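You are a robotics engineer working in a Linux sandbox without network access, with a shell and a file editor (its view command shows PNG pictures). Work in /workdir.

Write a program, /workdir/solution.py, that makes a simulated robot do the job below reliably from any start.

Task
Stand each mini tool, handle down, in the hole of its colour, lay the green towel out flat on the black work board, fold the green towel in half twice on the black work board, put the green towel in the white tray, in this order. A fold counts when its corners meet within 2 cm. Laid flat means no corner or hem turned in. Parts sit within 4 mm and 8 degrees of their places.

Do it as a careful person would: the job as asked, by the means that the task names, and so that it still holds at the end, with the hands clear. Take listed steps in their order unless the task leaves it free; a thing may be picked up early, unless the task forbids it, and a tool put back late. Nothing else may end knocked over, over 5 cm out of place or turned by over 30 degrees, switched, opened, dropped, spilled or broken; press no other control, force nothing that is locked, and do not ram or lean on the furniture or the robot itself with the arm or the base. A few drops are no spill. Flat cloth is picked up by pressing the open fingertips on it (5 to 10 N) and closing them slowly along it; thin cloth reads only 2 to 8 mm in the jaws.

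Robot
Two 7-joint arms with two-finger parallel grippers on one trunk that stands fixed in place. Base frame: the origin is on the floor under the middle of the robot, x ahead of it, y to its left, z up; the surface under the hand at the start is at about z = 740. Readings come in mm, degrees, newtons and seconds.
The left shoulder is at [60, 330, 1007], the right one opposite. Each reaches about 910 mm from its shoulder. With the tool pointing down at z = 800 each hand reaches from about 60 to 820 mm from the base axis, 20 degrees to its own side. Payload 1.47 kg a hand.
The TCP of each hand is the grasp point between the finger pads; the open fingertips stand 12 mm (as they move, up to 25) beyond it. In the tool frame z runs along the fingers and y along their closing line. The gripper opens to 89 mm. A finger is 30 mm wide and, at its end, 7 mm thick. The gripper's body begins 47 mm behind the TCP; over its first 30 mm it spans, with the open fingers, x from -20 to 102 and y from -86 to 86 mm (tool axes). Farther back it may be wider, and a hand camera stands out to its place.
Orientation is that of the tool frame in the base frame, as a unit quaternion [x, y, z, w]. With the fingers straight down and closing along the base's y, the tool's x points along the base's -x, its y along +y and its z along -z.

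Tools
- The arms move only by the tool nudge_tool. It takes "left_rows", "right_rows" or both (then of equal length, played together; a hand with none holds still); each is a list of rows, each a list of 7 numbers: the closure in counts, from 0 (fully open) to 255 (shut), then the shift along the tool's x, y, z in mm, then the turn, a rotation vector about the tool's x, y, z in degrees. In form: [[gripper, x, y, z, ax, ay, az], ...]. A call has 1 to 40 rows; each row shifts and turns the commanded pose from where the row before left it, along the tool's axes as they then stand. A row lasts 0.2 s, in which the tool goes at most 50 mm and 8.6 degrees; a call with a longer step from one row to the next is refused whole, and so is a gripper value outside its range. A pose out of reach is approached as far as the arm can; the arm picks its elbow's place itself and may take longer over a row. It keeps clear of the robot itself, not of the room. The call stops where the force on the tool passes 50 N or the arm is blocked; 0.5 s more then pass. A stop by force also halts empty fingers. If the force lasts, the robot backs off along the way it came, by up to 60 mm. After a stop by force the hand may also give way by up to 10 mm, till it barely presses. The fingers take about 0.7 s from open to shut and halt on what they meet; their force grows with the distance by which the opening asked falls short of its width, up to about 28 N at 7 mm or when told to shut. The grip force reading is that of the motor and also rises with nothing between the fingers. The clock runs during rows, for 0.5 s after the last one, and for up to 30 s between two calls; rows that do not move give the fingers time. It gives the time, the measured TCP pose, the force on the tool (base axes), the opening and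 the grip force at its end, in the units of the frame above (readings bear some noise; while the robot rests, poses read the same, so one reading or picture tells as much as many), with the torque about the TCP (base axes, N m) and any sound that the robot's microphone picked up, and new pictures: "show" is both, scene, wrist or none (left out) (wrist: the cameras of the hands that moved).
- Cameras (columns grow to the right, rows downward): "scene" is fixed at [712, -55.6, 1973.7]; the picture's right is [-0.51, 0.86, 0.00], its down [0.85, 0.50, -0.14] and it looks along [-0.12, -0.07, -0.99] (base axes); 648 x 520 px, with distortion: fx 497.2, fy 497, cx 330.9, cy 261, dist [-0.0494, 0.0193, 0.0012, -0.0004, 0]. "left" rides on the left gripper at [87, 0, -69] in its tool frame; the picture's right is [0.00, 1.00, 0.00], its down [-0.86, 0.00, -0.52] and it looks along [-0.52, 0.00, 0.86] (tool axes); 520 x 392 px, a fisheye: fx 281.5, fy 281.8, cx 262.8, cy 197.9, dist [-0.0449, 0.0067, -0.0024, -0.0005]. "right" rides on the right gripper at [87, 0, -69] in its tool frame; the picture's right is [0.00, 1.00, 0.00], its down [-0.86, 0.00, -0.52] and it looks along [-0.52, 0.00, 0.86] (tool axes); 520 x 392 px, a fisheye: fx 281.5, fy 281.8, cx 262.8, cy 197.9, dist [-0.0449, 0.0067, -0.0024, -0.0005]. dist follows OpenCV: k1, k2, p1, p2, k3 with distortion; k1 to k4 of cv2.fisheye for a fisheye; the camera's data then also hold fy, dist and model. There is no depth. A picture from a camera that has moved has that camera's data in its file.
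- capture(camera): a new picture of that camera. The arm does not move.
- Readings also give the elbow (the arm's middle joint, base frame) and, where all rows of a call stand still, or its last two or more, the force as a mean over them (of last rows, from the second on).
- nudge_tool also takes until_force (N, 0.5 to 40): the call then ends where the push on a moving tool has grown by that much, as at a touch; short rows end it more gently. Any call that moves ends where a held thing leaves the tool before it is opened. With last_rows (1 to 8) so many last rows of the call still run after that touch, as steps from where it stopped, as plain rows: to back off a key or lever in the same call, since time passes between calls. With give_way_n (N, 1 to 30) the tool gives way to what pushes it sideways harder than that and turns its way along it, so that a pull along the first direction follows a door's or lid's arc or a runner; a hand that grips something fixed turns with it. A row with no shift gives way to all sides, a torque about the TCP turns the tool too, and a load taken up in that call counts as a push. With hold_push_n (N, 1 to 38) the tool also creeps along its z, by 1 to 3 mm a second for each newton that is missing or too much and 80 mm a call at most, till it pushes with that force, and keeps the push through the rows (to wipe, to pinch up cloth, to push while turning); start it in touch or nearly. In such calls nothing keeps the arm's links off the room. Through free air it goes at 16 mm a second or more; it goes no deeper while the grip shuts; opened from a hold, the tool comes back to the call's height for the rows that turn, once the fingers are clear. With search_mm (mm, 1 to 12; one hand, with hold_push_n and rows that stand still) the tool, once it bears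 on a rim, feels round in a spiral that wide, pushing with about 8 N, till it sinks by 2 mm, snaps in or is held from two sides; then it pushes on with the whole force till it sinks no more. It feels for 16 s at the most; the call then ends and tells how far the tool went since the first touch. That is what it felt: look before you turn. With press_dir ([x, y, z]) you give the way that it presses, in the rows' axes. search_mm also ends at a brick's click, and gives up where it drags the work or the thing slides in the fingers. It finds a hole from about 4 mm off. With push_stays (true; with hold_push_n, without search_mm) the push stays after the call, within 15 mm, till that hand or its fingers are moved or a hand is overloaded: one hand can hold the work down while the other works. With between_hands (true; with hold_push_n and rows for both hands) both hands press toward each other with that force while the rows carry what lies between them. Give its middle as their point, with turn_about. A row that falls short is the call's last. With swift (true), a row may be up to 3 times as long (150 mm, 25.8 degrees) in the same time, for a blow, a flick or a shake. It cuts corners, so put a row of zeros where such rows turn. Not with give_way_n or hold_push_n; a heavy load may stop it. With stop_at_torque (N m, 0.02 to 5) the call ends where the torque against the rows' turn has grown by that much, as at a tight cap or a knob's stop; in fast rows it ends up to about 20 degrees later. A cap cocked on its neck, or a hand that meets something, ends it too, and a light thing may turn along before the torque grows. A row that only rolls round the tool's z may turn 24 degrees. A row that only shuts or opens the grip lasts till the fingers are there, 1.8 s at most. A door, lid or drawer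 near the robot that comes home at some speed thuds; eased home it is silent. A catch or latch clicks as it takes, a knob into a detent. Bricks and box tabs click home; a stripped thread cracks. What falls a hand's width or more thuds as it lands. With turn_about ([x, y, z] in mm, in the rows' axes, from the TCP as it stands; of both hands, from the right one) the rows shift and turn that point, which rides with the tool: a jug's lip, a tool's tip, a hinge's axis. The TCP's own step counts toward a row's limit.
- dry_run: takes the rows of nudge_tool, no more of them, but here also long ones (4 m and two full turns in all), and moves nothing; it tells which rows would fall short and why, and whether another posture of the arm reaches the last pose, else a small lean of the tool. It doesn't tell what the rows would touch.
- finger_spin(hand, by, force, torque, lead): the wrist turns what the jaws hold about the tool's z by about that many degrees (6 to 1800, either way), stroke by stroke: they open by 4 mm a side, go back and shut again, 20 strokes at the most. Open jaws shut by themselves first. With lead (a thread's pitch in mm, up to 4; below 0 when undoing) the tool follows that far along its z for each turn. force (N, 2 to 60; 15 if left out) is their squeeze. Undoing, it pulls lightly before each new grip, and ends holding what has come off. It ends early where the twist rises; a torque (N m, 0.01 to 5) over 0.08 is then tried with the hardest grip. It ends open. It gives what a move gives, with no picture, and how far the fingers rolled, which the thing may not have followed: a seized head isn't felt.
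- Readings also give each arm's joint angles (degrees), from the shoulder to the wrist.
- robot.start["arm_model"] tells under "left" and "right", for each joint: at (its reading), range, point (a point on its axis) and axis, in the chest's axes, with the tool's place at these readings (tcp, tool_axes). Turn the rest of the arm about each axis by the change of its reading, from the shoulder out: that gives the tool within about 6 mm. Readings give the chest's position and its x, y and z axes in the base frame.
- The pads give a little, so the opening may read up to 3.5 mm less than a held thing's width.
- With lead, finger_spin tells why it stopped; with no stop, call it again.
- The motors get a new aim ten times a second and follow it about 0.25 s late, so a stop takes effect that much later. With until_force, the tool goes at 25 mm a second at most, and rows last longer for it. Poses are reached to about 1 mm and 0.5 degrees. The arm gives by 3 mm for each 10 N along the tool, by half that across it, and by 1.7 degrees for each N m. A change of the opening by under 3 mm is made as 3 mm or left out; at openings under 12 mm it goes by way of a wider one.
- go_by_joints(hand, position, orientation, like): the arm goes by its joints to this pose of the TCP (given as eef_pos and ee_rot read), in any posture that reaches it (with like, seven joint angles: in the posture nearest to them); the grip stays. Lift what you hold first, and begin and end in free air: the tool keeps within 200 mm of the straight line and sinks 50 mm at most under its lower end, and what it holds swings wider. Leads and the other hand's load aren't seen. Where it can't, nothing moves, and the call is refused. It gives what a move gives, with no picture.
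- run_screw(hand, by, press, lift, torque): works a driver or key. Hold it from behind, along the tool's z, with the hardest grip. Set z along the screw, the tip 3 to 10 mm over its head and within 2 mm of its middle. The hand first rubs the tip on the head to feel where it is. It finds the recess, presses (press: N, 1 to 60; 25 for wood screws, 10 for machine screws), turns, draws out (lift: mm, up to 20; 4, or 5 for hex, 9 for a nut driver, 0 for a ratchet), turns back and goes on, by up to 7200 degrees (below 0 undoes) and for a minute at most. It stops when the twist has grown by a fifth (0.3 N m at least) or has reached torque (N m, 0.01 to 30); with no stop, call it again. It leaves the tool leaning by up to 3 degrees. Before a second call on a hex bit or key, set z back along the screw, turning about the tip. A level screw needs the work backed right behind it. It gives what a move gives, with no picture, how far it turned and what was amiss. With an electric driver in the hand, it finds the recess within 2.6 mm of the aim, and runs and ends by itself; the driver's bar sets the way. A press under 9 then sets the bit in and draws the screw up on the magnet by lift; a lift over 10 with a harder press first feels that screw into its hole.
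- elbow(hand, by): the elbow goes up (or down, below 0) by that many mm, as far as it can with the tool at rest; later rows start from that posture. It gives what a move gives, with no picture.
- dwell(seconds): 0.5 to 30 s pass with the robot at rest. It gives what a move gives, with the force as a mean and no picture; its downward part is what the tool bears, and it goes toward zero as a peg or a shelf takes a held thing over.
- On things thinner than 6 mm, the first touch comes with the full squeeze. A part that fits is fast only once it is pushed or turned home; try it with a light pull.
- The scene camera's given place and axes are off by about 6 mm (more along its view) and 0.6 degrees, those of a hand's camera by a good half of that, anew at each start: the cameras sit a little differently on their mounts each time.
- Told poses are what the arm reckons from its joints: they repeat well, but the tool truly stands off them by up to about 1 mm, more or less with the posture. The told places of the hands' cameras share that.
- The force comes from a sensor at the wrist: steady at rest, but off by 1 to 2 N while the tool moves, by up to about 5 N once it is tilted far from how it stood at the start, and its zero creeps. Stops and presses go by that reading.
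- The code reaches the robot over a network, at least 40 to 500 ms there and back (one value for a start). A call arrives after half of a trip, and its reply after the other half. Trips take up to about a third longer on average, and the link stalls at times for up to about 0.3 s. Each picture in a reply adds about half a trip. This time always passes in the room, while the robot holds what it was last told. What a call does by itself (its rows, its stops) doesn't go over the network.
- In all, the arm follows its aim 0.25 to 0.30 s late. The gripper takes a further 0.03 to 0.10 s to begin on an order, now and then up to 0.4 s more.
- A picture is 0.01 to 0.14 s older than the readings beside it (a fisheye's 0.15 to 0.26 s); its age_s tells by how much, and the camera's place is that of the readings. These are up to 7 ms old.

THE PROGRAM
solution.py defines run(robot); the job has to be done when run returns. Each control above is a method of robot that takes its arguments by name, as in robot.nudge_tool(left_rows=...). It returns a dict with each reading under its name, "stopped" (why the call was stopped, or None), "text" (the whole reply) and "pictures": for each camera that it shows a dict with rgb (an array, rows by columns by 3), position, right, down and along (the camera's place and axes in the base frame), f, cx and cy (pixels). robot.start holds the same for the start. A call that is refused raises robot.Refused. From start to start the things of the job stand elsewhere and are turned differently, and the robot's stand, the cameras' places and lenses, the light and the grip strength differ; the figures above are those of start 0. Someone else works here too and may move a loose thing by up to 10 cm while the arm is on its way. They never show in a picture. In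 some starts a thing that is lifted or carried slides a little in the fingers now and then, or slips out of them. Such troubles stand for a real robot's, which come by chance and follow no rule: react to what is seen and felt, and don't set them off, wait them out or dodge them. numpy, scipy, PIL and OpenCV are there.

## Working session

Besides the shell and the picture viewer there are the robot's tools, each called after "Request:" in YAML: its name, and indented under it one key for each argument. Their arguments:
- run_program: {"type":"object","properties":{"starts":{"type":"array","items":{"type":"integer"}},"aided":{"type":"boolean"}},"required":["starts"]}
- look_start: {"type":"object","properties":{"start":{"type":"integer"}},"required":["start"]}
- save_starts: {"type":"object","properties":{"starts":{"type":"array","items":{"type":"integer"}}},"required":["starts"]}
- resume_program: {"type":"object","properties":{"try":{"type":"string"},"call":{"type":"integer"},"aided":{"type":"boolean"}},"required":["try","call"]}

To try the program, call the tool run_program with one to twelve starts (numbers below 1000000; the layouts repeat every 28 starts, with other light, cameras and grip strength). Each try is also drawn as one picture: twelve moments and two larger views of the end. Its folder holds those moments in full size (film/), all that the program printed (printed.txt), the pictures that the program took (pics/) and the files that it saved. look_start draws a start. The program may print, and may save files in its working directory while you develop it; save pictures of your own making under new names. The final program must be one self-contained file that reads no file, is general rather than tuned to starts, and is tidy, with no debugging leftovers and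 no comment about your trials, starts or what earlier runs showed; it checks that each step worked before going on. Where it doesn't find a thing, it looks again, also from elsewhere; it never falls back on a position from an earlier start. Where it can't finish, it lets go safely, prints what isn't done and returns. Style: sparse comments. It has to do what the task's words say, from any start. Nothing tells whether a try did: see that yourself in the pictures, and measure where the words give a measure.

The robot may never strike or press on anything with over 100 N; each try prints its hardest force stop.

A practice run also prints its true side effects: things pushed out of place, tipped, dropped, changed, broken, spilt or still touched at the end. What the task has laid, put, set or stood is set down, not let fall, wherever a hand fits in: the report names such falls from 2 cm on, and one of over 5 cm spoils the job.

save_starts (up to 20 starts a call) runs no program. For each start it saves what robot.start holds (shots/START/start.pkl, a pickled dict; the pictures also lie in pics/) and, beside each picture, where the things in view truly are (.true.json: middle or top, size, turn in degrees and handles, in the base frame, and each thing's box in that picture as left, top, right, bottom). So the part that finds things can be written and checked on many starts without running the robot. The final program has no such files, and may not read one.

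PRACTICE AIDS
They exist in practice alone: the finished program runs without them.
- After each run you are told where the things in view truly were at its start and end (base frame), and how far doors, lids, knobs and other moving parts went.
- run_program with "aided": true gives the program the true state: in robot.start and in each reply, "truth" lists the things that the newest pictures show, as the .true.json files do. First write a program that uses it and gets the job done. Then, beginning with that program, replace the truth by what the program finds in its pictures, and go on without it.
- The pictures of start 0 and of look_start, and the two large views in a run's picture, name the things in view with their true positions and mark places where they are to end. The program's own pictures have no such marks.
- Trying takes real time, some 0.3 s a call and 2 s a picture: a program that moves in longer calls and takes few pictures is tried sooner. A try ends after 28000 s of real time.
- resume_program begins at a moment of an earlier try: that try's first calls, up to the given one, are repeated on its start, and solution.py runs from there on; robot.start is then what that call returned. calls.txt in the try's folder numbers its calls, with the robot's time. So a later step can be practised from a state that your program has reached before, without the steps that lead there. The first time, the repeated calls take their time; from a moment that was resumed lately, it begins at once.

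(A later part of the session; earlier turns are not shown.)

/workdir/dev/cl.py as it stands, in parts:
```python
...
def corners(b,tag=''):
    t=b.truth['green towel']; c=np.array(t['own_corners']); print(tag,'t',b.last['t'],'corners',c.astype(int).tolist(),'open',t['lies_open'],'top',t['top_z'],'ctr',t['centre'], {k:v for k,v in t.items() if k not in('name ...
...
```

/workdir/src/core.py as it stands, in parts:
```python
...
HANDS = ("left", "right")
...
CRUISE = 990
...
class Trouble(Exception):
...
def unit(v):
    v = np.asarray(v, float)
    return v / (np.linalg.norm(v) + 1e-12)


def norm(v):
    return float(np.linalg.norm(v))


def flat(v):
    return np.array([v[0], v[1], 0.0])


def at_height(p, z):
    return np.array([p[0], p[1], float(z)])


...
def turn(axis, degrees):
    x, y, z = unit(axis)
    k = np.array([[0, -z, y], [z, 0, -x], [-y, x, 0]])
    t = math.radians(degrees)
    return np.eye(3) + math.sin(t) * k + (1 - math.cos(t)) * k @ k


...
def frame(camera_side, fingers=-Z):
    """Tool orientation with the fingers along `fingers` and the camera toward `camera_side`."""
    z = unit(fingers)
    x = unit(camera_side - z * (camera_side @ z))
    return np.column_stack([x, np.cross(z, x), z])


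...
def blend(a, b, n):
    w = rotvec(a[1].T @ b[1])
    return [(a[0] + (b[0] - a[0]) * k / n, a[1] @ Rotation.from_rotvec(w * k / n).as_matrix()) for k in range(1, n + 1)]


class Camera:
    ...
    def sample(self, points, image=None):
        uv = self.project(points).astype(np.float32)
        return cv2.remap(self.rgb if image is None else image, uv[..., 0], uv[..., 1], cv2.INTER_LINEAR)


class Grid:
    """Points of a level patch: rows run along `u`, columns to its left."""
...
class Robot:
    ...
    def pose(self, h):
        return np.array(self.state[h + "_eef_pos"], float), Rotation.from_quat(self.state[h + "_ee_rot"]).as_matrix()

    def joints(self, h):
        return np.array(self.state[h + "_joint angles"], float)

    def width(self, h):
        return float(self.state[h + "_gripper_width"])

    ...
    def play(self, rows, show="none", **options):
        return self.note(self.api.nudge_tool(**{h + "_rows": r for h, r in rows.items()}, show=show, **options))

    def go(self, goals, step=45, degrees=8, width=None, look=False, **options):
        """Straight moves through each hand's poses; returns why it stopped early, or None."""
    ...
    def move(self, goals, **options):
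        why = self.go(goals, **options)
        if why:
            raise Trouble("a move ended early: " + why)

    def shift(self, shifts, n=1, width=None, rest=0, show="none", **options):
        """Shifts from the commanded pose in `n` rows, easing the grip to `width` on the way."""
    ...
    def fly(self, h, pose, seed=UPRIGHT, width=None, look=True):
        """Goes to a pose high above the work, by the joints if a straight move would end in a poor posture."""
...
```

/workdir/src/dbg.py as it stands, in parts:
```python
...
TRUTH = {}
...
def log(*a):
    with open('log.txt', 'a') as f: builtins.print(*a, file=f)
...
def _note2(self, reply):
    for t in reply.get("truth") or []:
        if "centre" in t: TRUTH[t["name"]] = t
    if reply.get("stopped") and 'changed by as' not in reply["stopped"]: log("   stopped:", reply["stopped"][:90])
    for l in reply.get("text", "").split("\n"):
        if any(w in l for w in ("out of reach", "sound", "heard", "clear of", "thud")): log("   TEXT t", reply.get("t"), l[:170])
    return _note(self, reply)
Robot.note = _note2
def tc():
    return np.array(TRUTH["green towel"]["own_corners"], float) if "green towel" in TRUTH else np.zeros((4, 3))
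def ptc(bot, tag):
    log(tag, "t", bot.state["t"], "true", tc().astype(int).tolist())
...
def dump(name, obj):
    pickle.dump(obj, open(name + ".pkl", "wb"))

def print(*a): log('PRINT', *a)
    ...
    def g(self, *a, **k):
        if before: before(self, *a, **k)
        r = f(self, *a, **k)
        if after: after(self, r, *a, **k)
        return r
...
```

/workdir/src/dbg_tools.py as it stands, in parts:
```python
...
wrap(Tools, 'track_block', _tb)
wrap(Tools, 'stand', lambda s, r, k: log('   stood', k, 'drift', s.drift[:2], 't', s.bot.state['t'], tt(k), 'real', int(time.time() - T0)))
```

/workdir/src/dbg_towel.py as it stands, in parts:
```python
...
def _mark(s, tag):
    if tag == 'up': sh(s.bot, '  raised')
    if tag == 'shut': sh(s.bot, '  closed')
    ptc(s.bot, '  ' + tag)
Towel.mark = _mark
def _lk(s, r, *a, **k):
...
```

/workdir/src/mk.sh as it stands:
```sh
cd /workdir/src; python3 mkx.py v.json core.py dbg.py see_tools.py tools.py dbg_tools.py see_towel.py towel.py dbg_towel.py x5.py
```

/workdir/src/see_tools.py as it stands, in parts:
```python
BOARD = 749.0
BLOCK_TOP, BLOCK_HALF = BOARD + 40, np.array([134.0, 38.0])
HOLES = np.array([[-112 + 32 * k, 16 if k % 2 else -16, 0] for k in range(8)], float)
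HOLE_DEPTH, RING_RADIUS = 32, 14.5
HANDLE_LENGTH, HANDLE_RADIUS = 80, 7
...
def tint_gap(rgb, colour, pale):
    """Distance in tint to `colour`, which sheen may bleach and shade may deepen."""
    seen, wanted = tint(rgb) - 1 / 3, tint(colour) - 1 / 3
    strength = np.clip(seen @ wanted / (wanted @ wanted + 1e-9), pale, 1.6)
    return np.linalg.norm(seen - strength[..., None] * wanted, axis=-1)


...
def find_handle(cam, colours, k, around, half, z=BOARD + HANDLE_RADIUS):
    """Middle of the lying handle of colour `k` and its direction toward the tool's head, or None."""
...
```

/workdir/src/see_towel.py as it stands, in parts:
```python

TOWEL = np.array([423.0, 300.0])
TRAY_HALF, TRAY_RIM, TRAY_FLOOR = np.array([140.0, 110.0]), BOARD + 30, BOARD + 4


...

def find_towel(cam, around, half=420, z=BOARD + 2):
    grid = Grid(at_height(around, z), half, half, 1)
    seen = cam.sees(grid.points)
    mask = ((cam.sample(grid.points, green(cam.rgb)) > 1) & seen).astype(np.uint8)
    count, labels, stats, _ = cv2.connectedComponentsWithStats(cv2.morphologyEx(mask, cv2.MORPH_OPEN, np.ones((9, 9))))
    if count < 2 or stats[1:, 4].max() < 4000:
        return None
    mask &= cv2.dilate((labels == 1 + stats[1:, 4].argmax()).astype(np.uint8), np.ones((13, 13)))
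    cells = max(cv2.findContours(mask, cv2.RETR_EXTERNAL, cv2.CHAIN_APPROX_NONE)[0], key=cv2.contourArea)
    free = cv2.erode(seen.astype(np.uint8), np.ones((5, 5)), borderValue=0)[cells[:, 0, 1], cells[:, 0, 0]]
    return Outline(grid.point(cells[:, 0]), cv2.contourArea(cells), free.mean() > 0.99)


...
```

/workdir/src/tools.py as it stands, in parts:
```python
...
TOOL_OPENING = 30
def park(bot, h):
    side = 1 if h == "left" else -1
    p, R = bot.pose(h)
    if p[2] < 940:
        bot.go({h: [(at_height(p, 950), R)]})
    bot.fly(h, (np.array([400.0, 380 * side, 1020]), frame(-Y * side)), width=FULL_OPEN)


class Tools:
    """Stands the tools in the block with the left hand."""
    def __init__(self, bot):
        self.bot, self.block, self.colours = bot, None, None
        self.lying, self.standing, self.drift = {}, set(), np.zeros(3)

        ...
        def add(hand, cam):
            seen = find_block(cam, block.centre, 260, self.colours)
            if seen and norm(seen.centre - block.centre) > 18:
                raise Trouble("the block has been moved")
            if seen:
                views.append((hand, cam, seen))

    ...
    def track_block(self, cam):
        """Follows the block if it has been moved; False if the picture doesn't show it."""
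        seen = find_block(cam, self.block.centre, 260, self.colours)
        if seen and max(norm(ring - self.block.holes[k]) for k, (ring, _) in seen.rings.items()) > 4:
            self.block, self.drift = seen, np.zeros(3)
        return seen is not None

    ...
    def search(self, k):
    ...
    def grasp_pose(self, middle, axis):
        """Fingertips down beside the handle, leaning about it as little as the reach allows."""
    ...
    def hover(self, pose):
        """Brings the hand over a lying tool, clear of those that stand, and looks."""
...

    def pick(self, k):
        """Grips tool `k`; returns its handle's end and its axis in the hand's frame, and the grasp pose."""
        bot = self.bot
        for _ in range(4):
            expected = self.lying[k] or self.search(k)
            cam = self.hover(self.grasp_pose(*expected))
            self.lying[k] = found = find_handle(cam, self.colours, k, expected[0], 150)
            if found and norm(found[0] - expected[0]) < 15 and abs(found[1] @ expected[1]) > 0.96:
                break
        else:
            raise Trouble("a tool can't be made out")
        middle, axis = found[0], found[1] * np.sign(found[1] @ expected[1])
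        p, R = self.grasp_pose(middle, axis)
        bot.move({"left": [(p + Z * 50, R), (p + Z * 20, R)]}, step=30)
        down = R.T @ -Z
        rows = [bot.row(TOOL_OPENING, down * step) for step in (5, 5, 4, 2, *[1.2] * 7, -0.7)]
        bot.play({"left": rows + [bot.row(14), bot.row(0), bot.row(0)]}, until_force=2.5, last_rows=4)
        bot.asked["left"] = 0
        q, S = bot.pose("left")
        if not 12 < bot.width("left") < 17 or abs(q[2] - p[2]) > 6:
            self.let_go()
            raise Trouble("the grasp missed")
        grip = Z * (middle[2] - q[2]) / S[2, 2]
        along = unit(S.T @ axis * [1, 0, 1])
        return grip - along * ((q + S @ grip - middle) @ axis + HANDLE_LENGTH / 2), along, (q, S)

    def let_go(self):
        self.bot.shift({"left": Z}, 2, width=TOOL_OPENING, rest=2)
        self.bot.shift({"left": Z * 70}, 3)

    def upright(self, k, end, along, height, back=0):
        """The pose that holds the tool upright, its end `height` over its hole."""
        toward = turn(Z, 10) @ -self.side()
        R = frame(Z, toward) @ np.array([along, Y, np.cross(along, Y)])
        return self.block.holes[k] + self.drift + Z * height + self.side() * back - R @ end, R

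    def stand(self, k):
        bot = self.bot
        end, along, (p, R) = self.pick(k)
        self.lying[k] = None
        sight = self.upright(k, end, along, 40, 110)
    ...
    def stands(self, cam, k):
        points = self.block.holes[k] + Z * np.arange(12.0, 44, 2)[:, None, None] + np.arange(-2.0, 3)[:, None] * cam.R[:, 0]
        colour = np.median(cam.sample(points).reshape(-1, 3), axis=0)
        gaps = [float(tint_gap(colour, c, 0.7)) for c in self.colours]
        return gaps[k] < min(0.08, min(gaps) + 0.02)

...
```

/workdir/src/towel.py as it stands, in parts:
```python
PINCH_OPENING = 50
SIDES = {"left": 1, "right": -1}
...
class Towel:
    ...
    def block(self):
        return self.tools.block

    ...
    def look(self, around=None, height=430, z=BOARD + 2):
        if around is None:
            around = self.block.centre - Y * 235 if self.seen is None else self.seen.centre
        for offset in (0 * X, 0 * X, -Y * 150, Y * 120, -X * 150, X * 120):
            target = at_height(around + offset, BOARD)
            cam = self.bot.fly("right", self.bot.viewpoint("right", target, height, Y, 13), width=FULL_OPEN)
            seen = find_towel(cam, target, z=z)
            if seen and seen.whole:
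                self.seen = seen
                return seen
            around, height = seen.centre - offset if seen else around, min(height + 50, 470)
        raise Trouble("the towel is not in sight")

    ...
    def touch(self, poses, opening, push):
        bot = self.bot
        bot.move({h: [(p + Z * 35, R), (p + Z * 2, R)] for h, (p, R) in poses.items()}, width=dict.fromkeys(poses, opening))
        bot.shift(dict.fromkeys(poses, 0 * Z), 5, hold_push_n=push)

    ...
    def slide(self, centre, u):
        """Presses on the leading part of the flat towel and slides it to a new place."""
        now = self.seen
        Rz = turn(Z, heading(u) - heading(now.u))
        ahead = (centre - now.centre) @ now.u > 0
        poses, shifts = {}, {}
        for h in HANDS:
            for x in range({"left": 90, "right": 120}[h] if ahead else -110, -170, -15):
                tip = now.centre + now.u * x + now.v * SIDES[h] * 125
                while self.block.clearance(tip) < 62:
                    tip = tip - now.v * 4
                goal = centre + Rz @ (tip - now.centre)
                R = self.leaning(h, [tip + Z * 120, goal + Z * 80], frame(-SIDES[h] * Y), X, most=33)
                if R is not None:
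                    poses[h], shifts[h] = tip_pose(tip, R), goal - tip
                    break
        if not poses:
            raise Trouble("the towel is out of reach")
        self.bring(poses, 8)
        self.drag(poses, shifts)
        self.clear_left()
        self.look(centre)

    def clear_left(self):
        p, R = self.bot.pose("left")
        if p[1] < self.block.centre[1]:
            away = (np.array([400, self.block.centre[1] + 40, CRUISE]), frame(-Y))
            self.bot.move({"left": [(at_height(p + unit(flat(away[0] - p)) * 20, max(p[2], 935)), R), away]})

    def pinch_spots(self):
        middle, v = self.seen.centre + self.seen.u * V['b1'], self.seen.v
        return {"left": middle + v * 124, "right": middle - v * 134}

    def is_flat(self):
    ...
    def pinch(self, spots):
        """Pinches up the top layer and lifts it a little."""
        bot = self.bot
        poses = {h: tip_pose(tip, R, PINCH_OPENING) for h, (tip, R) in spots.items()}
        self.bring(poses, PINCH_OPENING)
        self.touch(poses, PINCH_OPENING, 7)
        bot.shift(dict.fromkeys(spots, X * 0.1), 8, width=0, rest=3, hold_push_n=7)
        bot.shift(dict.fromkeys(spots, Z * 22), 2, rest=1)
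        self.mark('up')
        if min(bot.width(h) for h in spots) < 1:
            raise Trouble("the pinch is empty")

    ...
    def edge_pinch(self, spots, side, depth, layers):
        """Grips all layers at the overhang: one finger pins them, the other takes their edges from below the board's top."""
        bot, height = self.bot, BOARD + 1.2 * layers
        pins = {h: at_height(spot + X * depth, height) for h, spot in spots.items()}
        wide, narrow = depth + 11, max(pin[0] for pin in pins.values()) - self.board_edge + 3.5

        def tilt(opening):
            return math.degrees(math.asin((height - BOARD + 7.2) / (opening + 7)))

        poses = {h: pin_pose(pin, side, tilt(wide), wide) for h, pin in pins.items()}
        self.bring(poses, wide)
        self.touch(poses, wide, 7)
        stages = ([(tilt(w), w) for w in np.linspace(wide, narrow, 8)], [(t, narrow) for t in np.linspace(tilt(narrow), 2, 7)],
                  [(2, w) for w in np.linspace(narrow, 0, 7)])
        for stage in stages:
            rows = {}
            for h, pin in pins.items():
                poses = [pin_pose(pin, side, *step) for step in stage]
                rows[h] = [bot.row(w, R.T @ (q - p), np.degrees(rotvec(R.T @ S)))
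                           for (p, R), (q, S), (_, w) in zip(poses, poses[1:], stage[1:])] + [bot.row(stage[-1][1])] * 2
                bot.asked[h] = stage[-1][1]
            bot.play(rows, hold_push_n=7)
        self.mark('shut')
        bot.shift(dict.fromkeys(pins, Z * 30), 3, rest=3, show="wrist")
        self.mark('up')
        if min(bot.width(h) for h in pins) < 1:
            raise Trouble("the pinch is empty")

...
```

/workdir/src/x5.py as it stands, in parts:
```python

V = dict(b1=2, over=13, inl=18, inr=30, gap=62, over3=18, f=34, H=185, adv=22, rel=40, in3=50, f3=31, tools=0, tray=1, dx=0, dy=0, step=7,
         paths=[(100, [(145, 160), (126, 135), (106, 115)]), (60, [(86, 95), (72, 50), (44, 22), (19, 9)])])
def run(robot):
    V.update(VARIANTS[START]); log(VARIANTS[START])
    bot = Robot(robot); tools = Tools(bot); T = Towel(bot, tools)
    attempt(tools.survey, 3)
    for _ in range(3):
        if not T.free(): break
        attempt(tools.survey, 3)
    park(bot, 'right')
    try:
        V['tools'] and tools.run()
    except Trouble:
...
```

View /workdir/tmp/s.png

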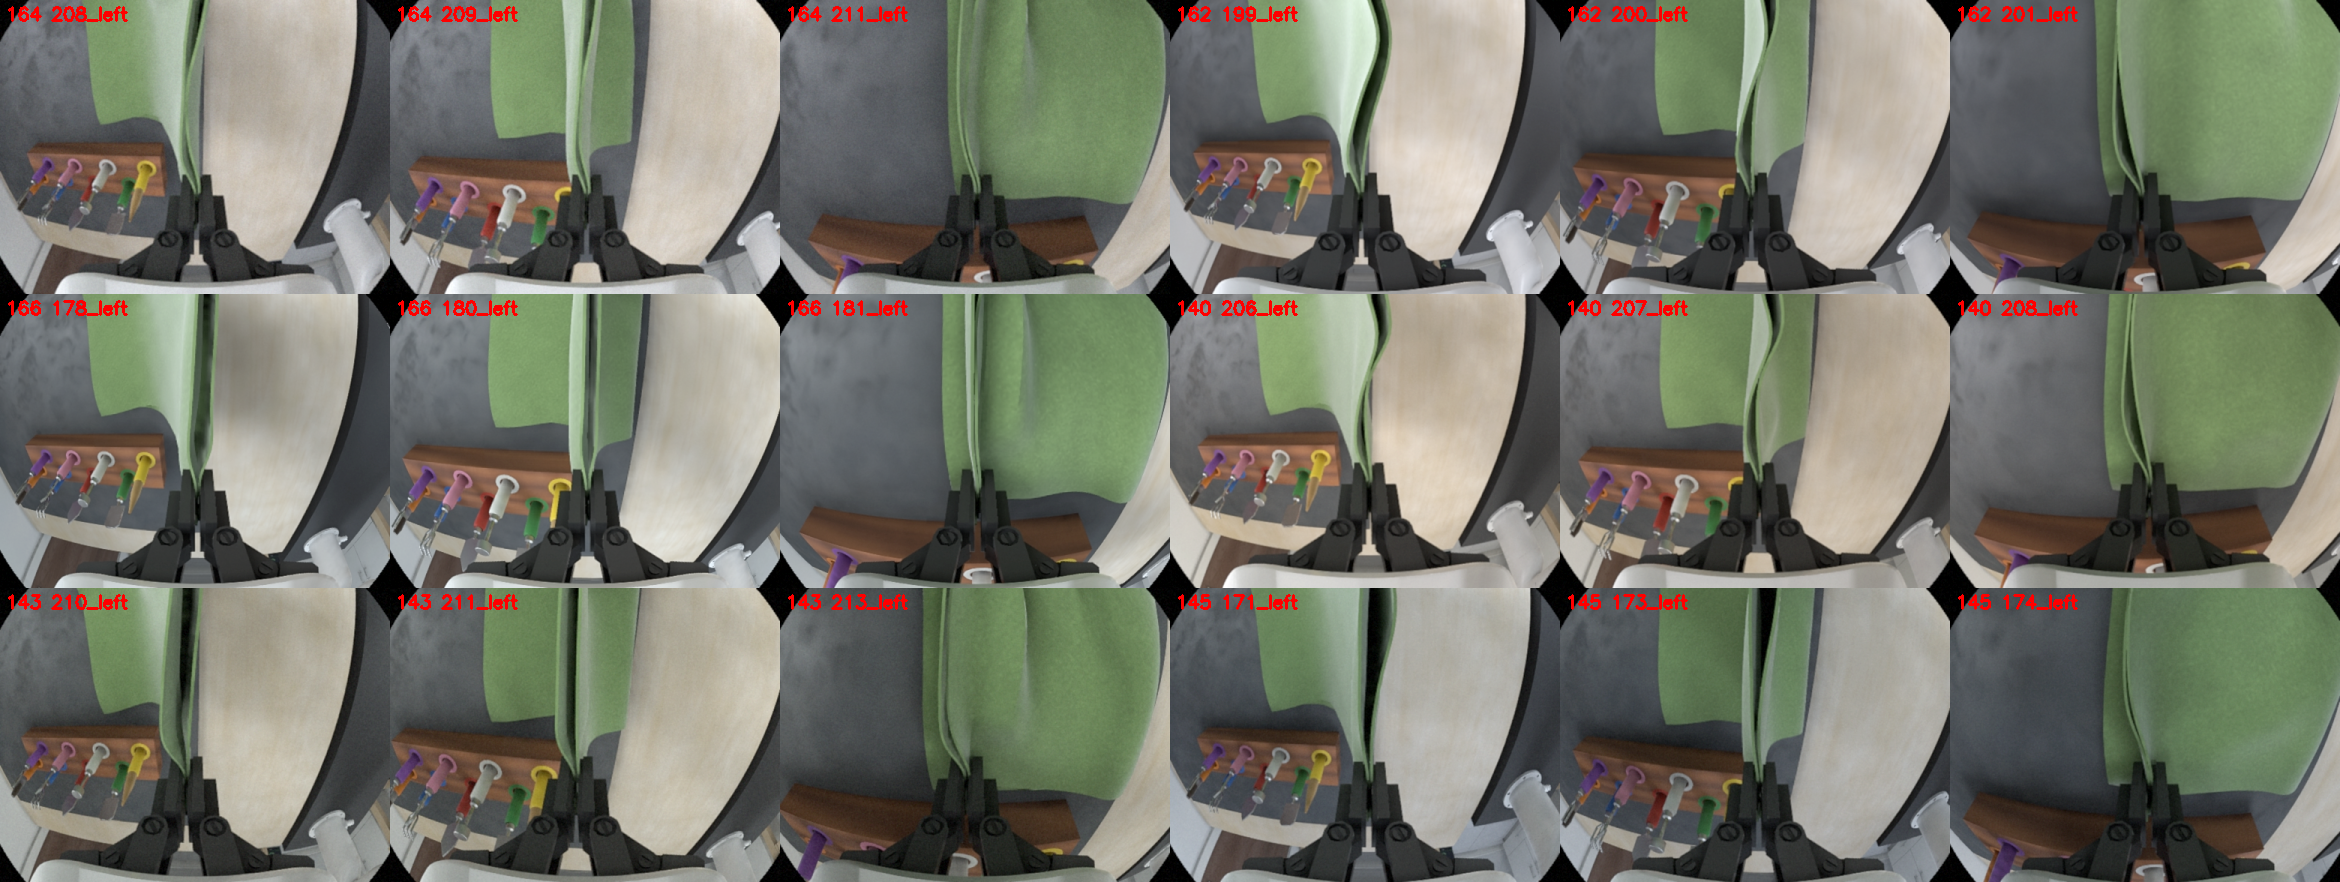

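```bash
cd /workdir/src; python3 - <<'E'
p='tools.py'; s=open(p).read()
a=s.index('    def pick(self, k):')
s=s[:a]+'''    def pick(self, k):
        """Grips tool `k`; returns its handle's end and its axis in the hand's frame."""
        bot = self.bot
        for _ in range(4):
            expected = self.lying[k] or self.search(k)
            cam = self.hover(self.grasp_pose(*expected))
            self.lying[k] = found = find_handle(cam, self.colours, k, expected[0], 150)
            if found and norm(found[0] - expected[0]) < 15 and abs(found[1] @ expected[1]) > 0.96:
                break
        else:
            raise Trouble("a tool can't be made out")
        middle, axis = found[0], found[1] * np.sign(found[1] @ expected[1])
        p, R = self.grasp_pose(middle, axis)
        bot.move({"left": [(p + Z * 50, R), (p + Z * 28, R)]}, step=30)
        steps = (5, 5, 5, 4, 3, 2, *[1.2] * 16, -0.7)
        rows = [bot.row(TOOL_OPENING, R.T @ -Z * step) for step in steps] + [bot.row(14), bot.row(0), bot.row(0)]
        bot.play({"left": rows}, "wrist", until_force=2.5, last_rows=4)
        bot.asked["left"] = 0
        q, S = bot.pose("left")
        middle = middle + Z * (q[2] - p[2]) * (q[2] < p[2] - 5)
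        askew = k not in self.regripped and not handle_in_place(bot.pictures["left"], middle, axis)
        if askew:
            self.regripped.add(k)
        if askew or not 12 < bot.width("left") < 17 or q[2] > p[2] + 6:
            self.let_go()
            raise Trouble("the grasp missed")
        self.homes.setdefault(k, (q, S))
        self.lying[k] = None
        grip = Z * (middle[2] - q[2]) / S[2, 2]
        along = unit(S.T @ axis * [1, 0, 1])
        return grip - along * ((q + S @ grip - middle) @ axis + HANDLE_LENGTH / 2), along

    def let_go(self):
        self.bot.shift({"left": Z}, 2, width=TOOL_OPENING, rest=2)
        self.bot.shift({"left": Z * 70}, 3)

    def upright(self, k, end, along, height, back=0):
        """The pose that holds the tool upright, its end `height` over its hole."""
        toward = turn(Z, 10) @ -self.side()
        R = frame(Z, toward) @ np.array([along, Y, np.cross(along, Y)])
        return self.block.holes[k] + self.drift + Z * height + self.side() * back - R @ end, R

    @staticmethod
    def way_up(pose, sight):
        p, R = pose
        return [(p + Z * 25, R), (at_height(p, sight[0][2]), blend(pose, sight, 2)[0][1]), sight]

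    def insert(self, k, end, along):
        """Lowers the held tool to the bottom of its hole; False if it isn't there."""
        bot = self.bot

        def depth():
            p, R = bot.pose("left")
            return BLOCK_TOP - (p + R @ end)[2]

        def push(force):
            way = HOLE_DEPTH + 10 - depth()
            return bot.shift({"left": -Z * way}, math.ceil(way / 2.5), until_force=force)["stopped"]

        bot.move({"left": [self.upright(k, end, along, 35, 10), self.upright(k, end, along, 14)]}, step=30)
        for force in (4, 8):
            touched = push(force)
            self.mark('push %.1f' % depth())
            if depth() > HOLE_DEPTH - 12:
                return bool(touched)
        bot.play({"left": [bot.row(0)] * 3}, hold_push_n=6, search_mm=8,
                 press_dir=[float(c) for c in bot.pose("left")[1].T @ -Z])
        self.mark('search %.1f' % depth())
        return depth() > HOLE_DEPTH / 2

    def stand(self, k):
        bot = self.bot
        end, along = self.pick(k)
        sight = self.upright(k, end, along, 40, 110)
        try:
            p, R = bot.pose("left")
            if R[:, 0] @ self.side() > -0.7 or self.side() @ (p - self.block.centre) < 90:
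                bot.move({"left": [(p + Z * 25, R), (at_height(p, 950), R)]}, step=35)
                bot.fly("left", (at_height(sight[0], CRUISE), frame(-self.side())), look=False)
            bot.move({"left": self.way_up(bot.pose("left"), sight)}, step=35, look=True)
            for _ in range(3):
                self.track_block(bot.pictures["left"])
                if self.insert(k, end, along):
                    break
                bot.move({"left": [self.upright(k, end, along, 40), self.upright(k, end, along, 40, 110)]}, step=30, look=True)
            else:
                raise Trouble("a tool didn't go into its hole")
        except Trouble:
            self.put_back(k, sight)
            raise
        bot.shift({"left": Z}, 2, width=26, rest=2)
        q, S = bot.pose("left")
        away = -flat(S[:, 2])
        bot.move({"left": [(q + away * 45 + Z * 3, S), (q + away * 105 + Z * 45, S)]}, step=28, look=True)
        self.track_block(bot.pictures["left"])
        if not self.stands(bot.pictures["left"], k):
            raise Trouble("a tool isn't in its hole")
        self.standing.add(k)

    def put_back(self, k, sight):
        """Lays a tool that is still held down where it was first taken up."""
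        bot = self.bot
        p, R = bot.pose("left")
        if bot.width("left") > 10:
            bot.go({"left": [(at_height(p, sight[0][2]), R), *self.way_up(self.homes[k], sight)[::-1]]}, step=30)
            bot.shift({"left": -Z * 27}, 14, until_force=3)
        self.let_go()

    def stands(self, cam, k):
        points = self.block.holes[k] + Z * np.arange(12.0, 44, 2)[:, None, None] + np.arange(-2.0, 3)[:, None] * cam.R[:, 0]
        colour = np.median(cam.sample(points).reshape(-1, 3), axis=0)
        gaps = [float(tint_gap(colour, c, 0.7)) for c in self.colours]
        return gaps[k] < min(0.08, min(gaps) + 0.02)

    def mark(self, tag):
        pass

    def run(self):
        """Fills the row of holes that is farther from the hand first; a tool that fails waits for the rest of its row."""
        for row in (-1, 1):
            tools = [k for k in range(8) if row * self.side() @ self.block.R @ HOLES[k] > 0]
            for _ in range(3):
                for k in sorted(set(tools) - self.standing, key=lambda k: -self.block.holes[k][0]):
                    try:
                        attempt(lambda: self.stand(k), 2)
                    except Trouble as trouble:
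                        print("Left for later:", trouble)
        park(self.bot, "left")
        if len(self.standing) < 8:
            raise Trouble("not all tools stand in their holes")


def attempt(step, times, recover=None):
    for left in reversed(range(times)):
        try:
            return step()
        except Trouble as trouble:
            if not left:
                raise
            print("Trying again:", trouble)
            if recover:
                recover()
'''
s=s.replace("self.lying, self.standing, self.drift = {}, set(), np.zeros(3)","self.lying, self.homes, self.standing, self.regripped = {}, {}, set(), set()")
s=s.replace("self.block, self.drift = seen, np.zeros(3)","self.block = seen")
s=s.replace("self.block.holes[k] + self.drift + Z","self.block.holes[k] + Z")
s=s.replace("in seen.rings.items()) > 4:","in seen.rings.items()) > 3:")
open(p,'w').write(s)

p='see_tools.py'; s=open(p).read()
s+='''

def handle_in_place(cam, middle, axis):
    """Whether both ends of a gripped handle look like its middle."""
    def colour(offset):
        return np.median(cam.sample(Grid(middle + axis * offset + Z * 4, 2, 3, 1, axis).points).reshape(-1, 3), axis=0)

    inner = colour(0)
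    return all(tint_gap(end, inner, 0.6) < 0.06 and 0.5 < (end.max() + 1) / (inner.max() + 1) < 2 for end in (colour(-30), colour(32)))
'''
open(p,'w').write(s)

p='see_towel.py'; s=open(p).read()
s=s.replace('''def find_towel(cam, around, half=420, z=BOARD + 2):
    grid = Grid(at_height(around, z), half, half, 1)
''','''def find_towel(cam, around, half=420, z=BOARD + 2, board_edge=None):
    grid = Grid(at_height(around, z), half, half, 1)
    if board_edge:
        grid.points[..., 2] -= BOARD_HEIGHT * np.clip((board_edge - 15 - grid.points[..., 0]) / 15, 0, 1)
''')
s=s.replace("TOWEL = np.array([423.0, 300.0])\n","TOWEL = np.array([423.0, 300.0])\nBOARD_HEIGHT = 9\n")
open(p,'w').write(s)

p='towel.py'; s=open(p).read()
s=s.replace("seen = find_towel(cam, target, z=z)","seen = find_towel(cam, target, z=z, board_edge=self.board_edge)")
s=s.replace('''        ahead = (centre - now.centre) @ now.u > 0
        poses, shifts = {}, {}
        for h in HANDS:
''','''        poses, shifts = {}, {}
        for h in HANDS:
            side = now.v * SIDES[h] * 125
            ahead = (centre + Rz @ side - now.centre - side) @ now.u > 0
''')
s=s.replace("tip = now.centre + now.u * x + now.v * SIDES[h] * 125","tip = now.centre + now.u * x + side")
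s=s.replace('''        middle, v = self.seen.centre + self.seen.u * V['b1'], self.seen.v
        return {"left": middle + v * 124, "right": middle - v * 134}
''','''        corners = self.seen.corners + self.seen.u * V['b1']
        left, right = corners[[0, 3]].mean(0), corners[[1, 2]].mean(0)
        return {"left": left - self.seen.v * V['pl'], "right": right + self.seen.v * V['pr']}
''')
s=s.replace('''        self.touch(poses, PINCH_OPENING, 7)
''','''        self.touch(poses, PINCH_OPENING, 7)
        self.mark('touch')
''')
s=s.replace('''            self.bot.move({"left": [(at_height(p + unit(flat(away[0] - p)) * 20, max(p[2], 935)), R), away]})
''','''            self.bot.go({"left": [(at_height(p + unit(flat(away[0] - p)) * 20, max(p[2], 935)), R), away]})
            if norm(self.bot.pose("left")[0] - away[0]) > 40:
                park(self.bot, "left")
''')
s=s.replace('''        bot.shift(dict.fromkeys(pins, Z * 30), 3, rest=3, show="wrist")''','''        bot.shift(dict.fromkeys(pins, Z * 30), 3, rest=3, show="wrist")''')
open(p,'w').write(s)

p='dbg_tools.py'; s=open(p).read()
s=s.replace("'drift', s.drift[:2], ","")
s+='''
Tools.mark = lambda s, tag: log('   ' + tag, s.bot.force('left'))
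_hip = handle_in_place
def handle_in_place(cam, middle, axis):
    r = _hip(cam, middle, axis)
    c = [np.median(cam.sample(Grid(middle + axis * o + Z * 4, 2, 3, 1, axis).points).reshape(-1, 3), axis=0) for o in (-30, 0, 32)]
    log('   inplace', r, ['%.3f %.2f' % (tint_gap(e, c[1], 0.6), e.max() / c[1].max()) for e in c[::2]]); return r
'''
open(p,'w').write(s)

p='dbg.py'; s=open(p).read()
s=s.replace('''        if "centre" in t: TRUTH[t["name"]] = t
''','''        if "centre" in t:
            old = TRUTH.get(t["name"]); TRUTH[t["name"]] = t
            if old and 'towel' not in t["name"] and "left_eef_pos" in reply:
                d = np.array(t["centre"]) - old["centre"]
                if norm(d) > 4 and abs(d[2]) < 10 and t["centre"][2] < 775: log('   MOVED', t["name"], d, 't', reply['t'], 'hand', np.array(reply["left_eef_pos"]) - t["centre"])
''')
s+='''
_go = Robot.go
def _go2(s, goals, **k):
    why = _go(s, goals, **k)
    if why == 'fell short': log('SHORT', {h: (g[-1][0], s.pose(h)[0], s.joints(h)) for h, g in goals.items()}, s.state['text'][:400])
    return why
Robot.go = _go2
'''
open(p,'w').write(s)

p='dbg_towel.py'; s=open(p).read()
s=s.replace('''    ptc(s.bot, '  ' + tag)
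''','''    if tag == 'touch':
        t = tc(); log('  OFF', ['%.1f' % ((s.bot.pose(h)[0] - t[i].mean(0)) @ unit(flat(t[i[1]] - t[i[0]]))) for h, i in (('left', [0, 3]), ('right', [1, 2]))], 'My', ['%.2f' % s.bot.state[h + '_moment'][1] for h in HANDS])
    ptc(s.bot, '  ' + tag)
''')
open(p,'w').write(s)
p='x5.py'; s=open(p).read()
s=s.replace("b1=2,","b1=0.5, pl=25, pr=15,")
open(p,'w').write(s)
import json
st=[180,183,184,194,173,171,169,178,185,177,188,191]
vs=[dict(over3=o,f3=f,dx=dx) for o,f,dx in [(24,43,-4),(28,43,-4),(24,47,-4),(28,47,-4),(24,43,0),(28,43,-4),(24,47,-4),(28,47,0),(22,40,-7),(26,45,-7),(26,45,-4),(22,45,-4)]]
for i,v in enumerate(vs):
    if i%2: v.update(pl=15,pr=25)
    if i in (4,6,8,10): v['tools']=1
json.dump(dict(zip(st,vs)),open('v.json','w'))
print([s%28 for s in st])
E
sh mk.sh
```

```text
[12, 15, 16, 26, 5, 3, 1, 10, 17, 9, 20, 23]
built [180, 183, 184, 194, 173, 171, 169, 178, 185, 177, 188, 191]
```

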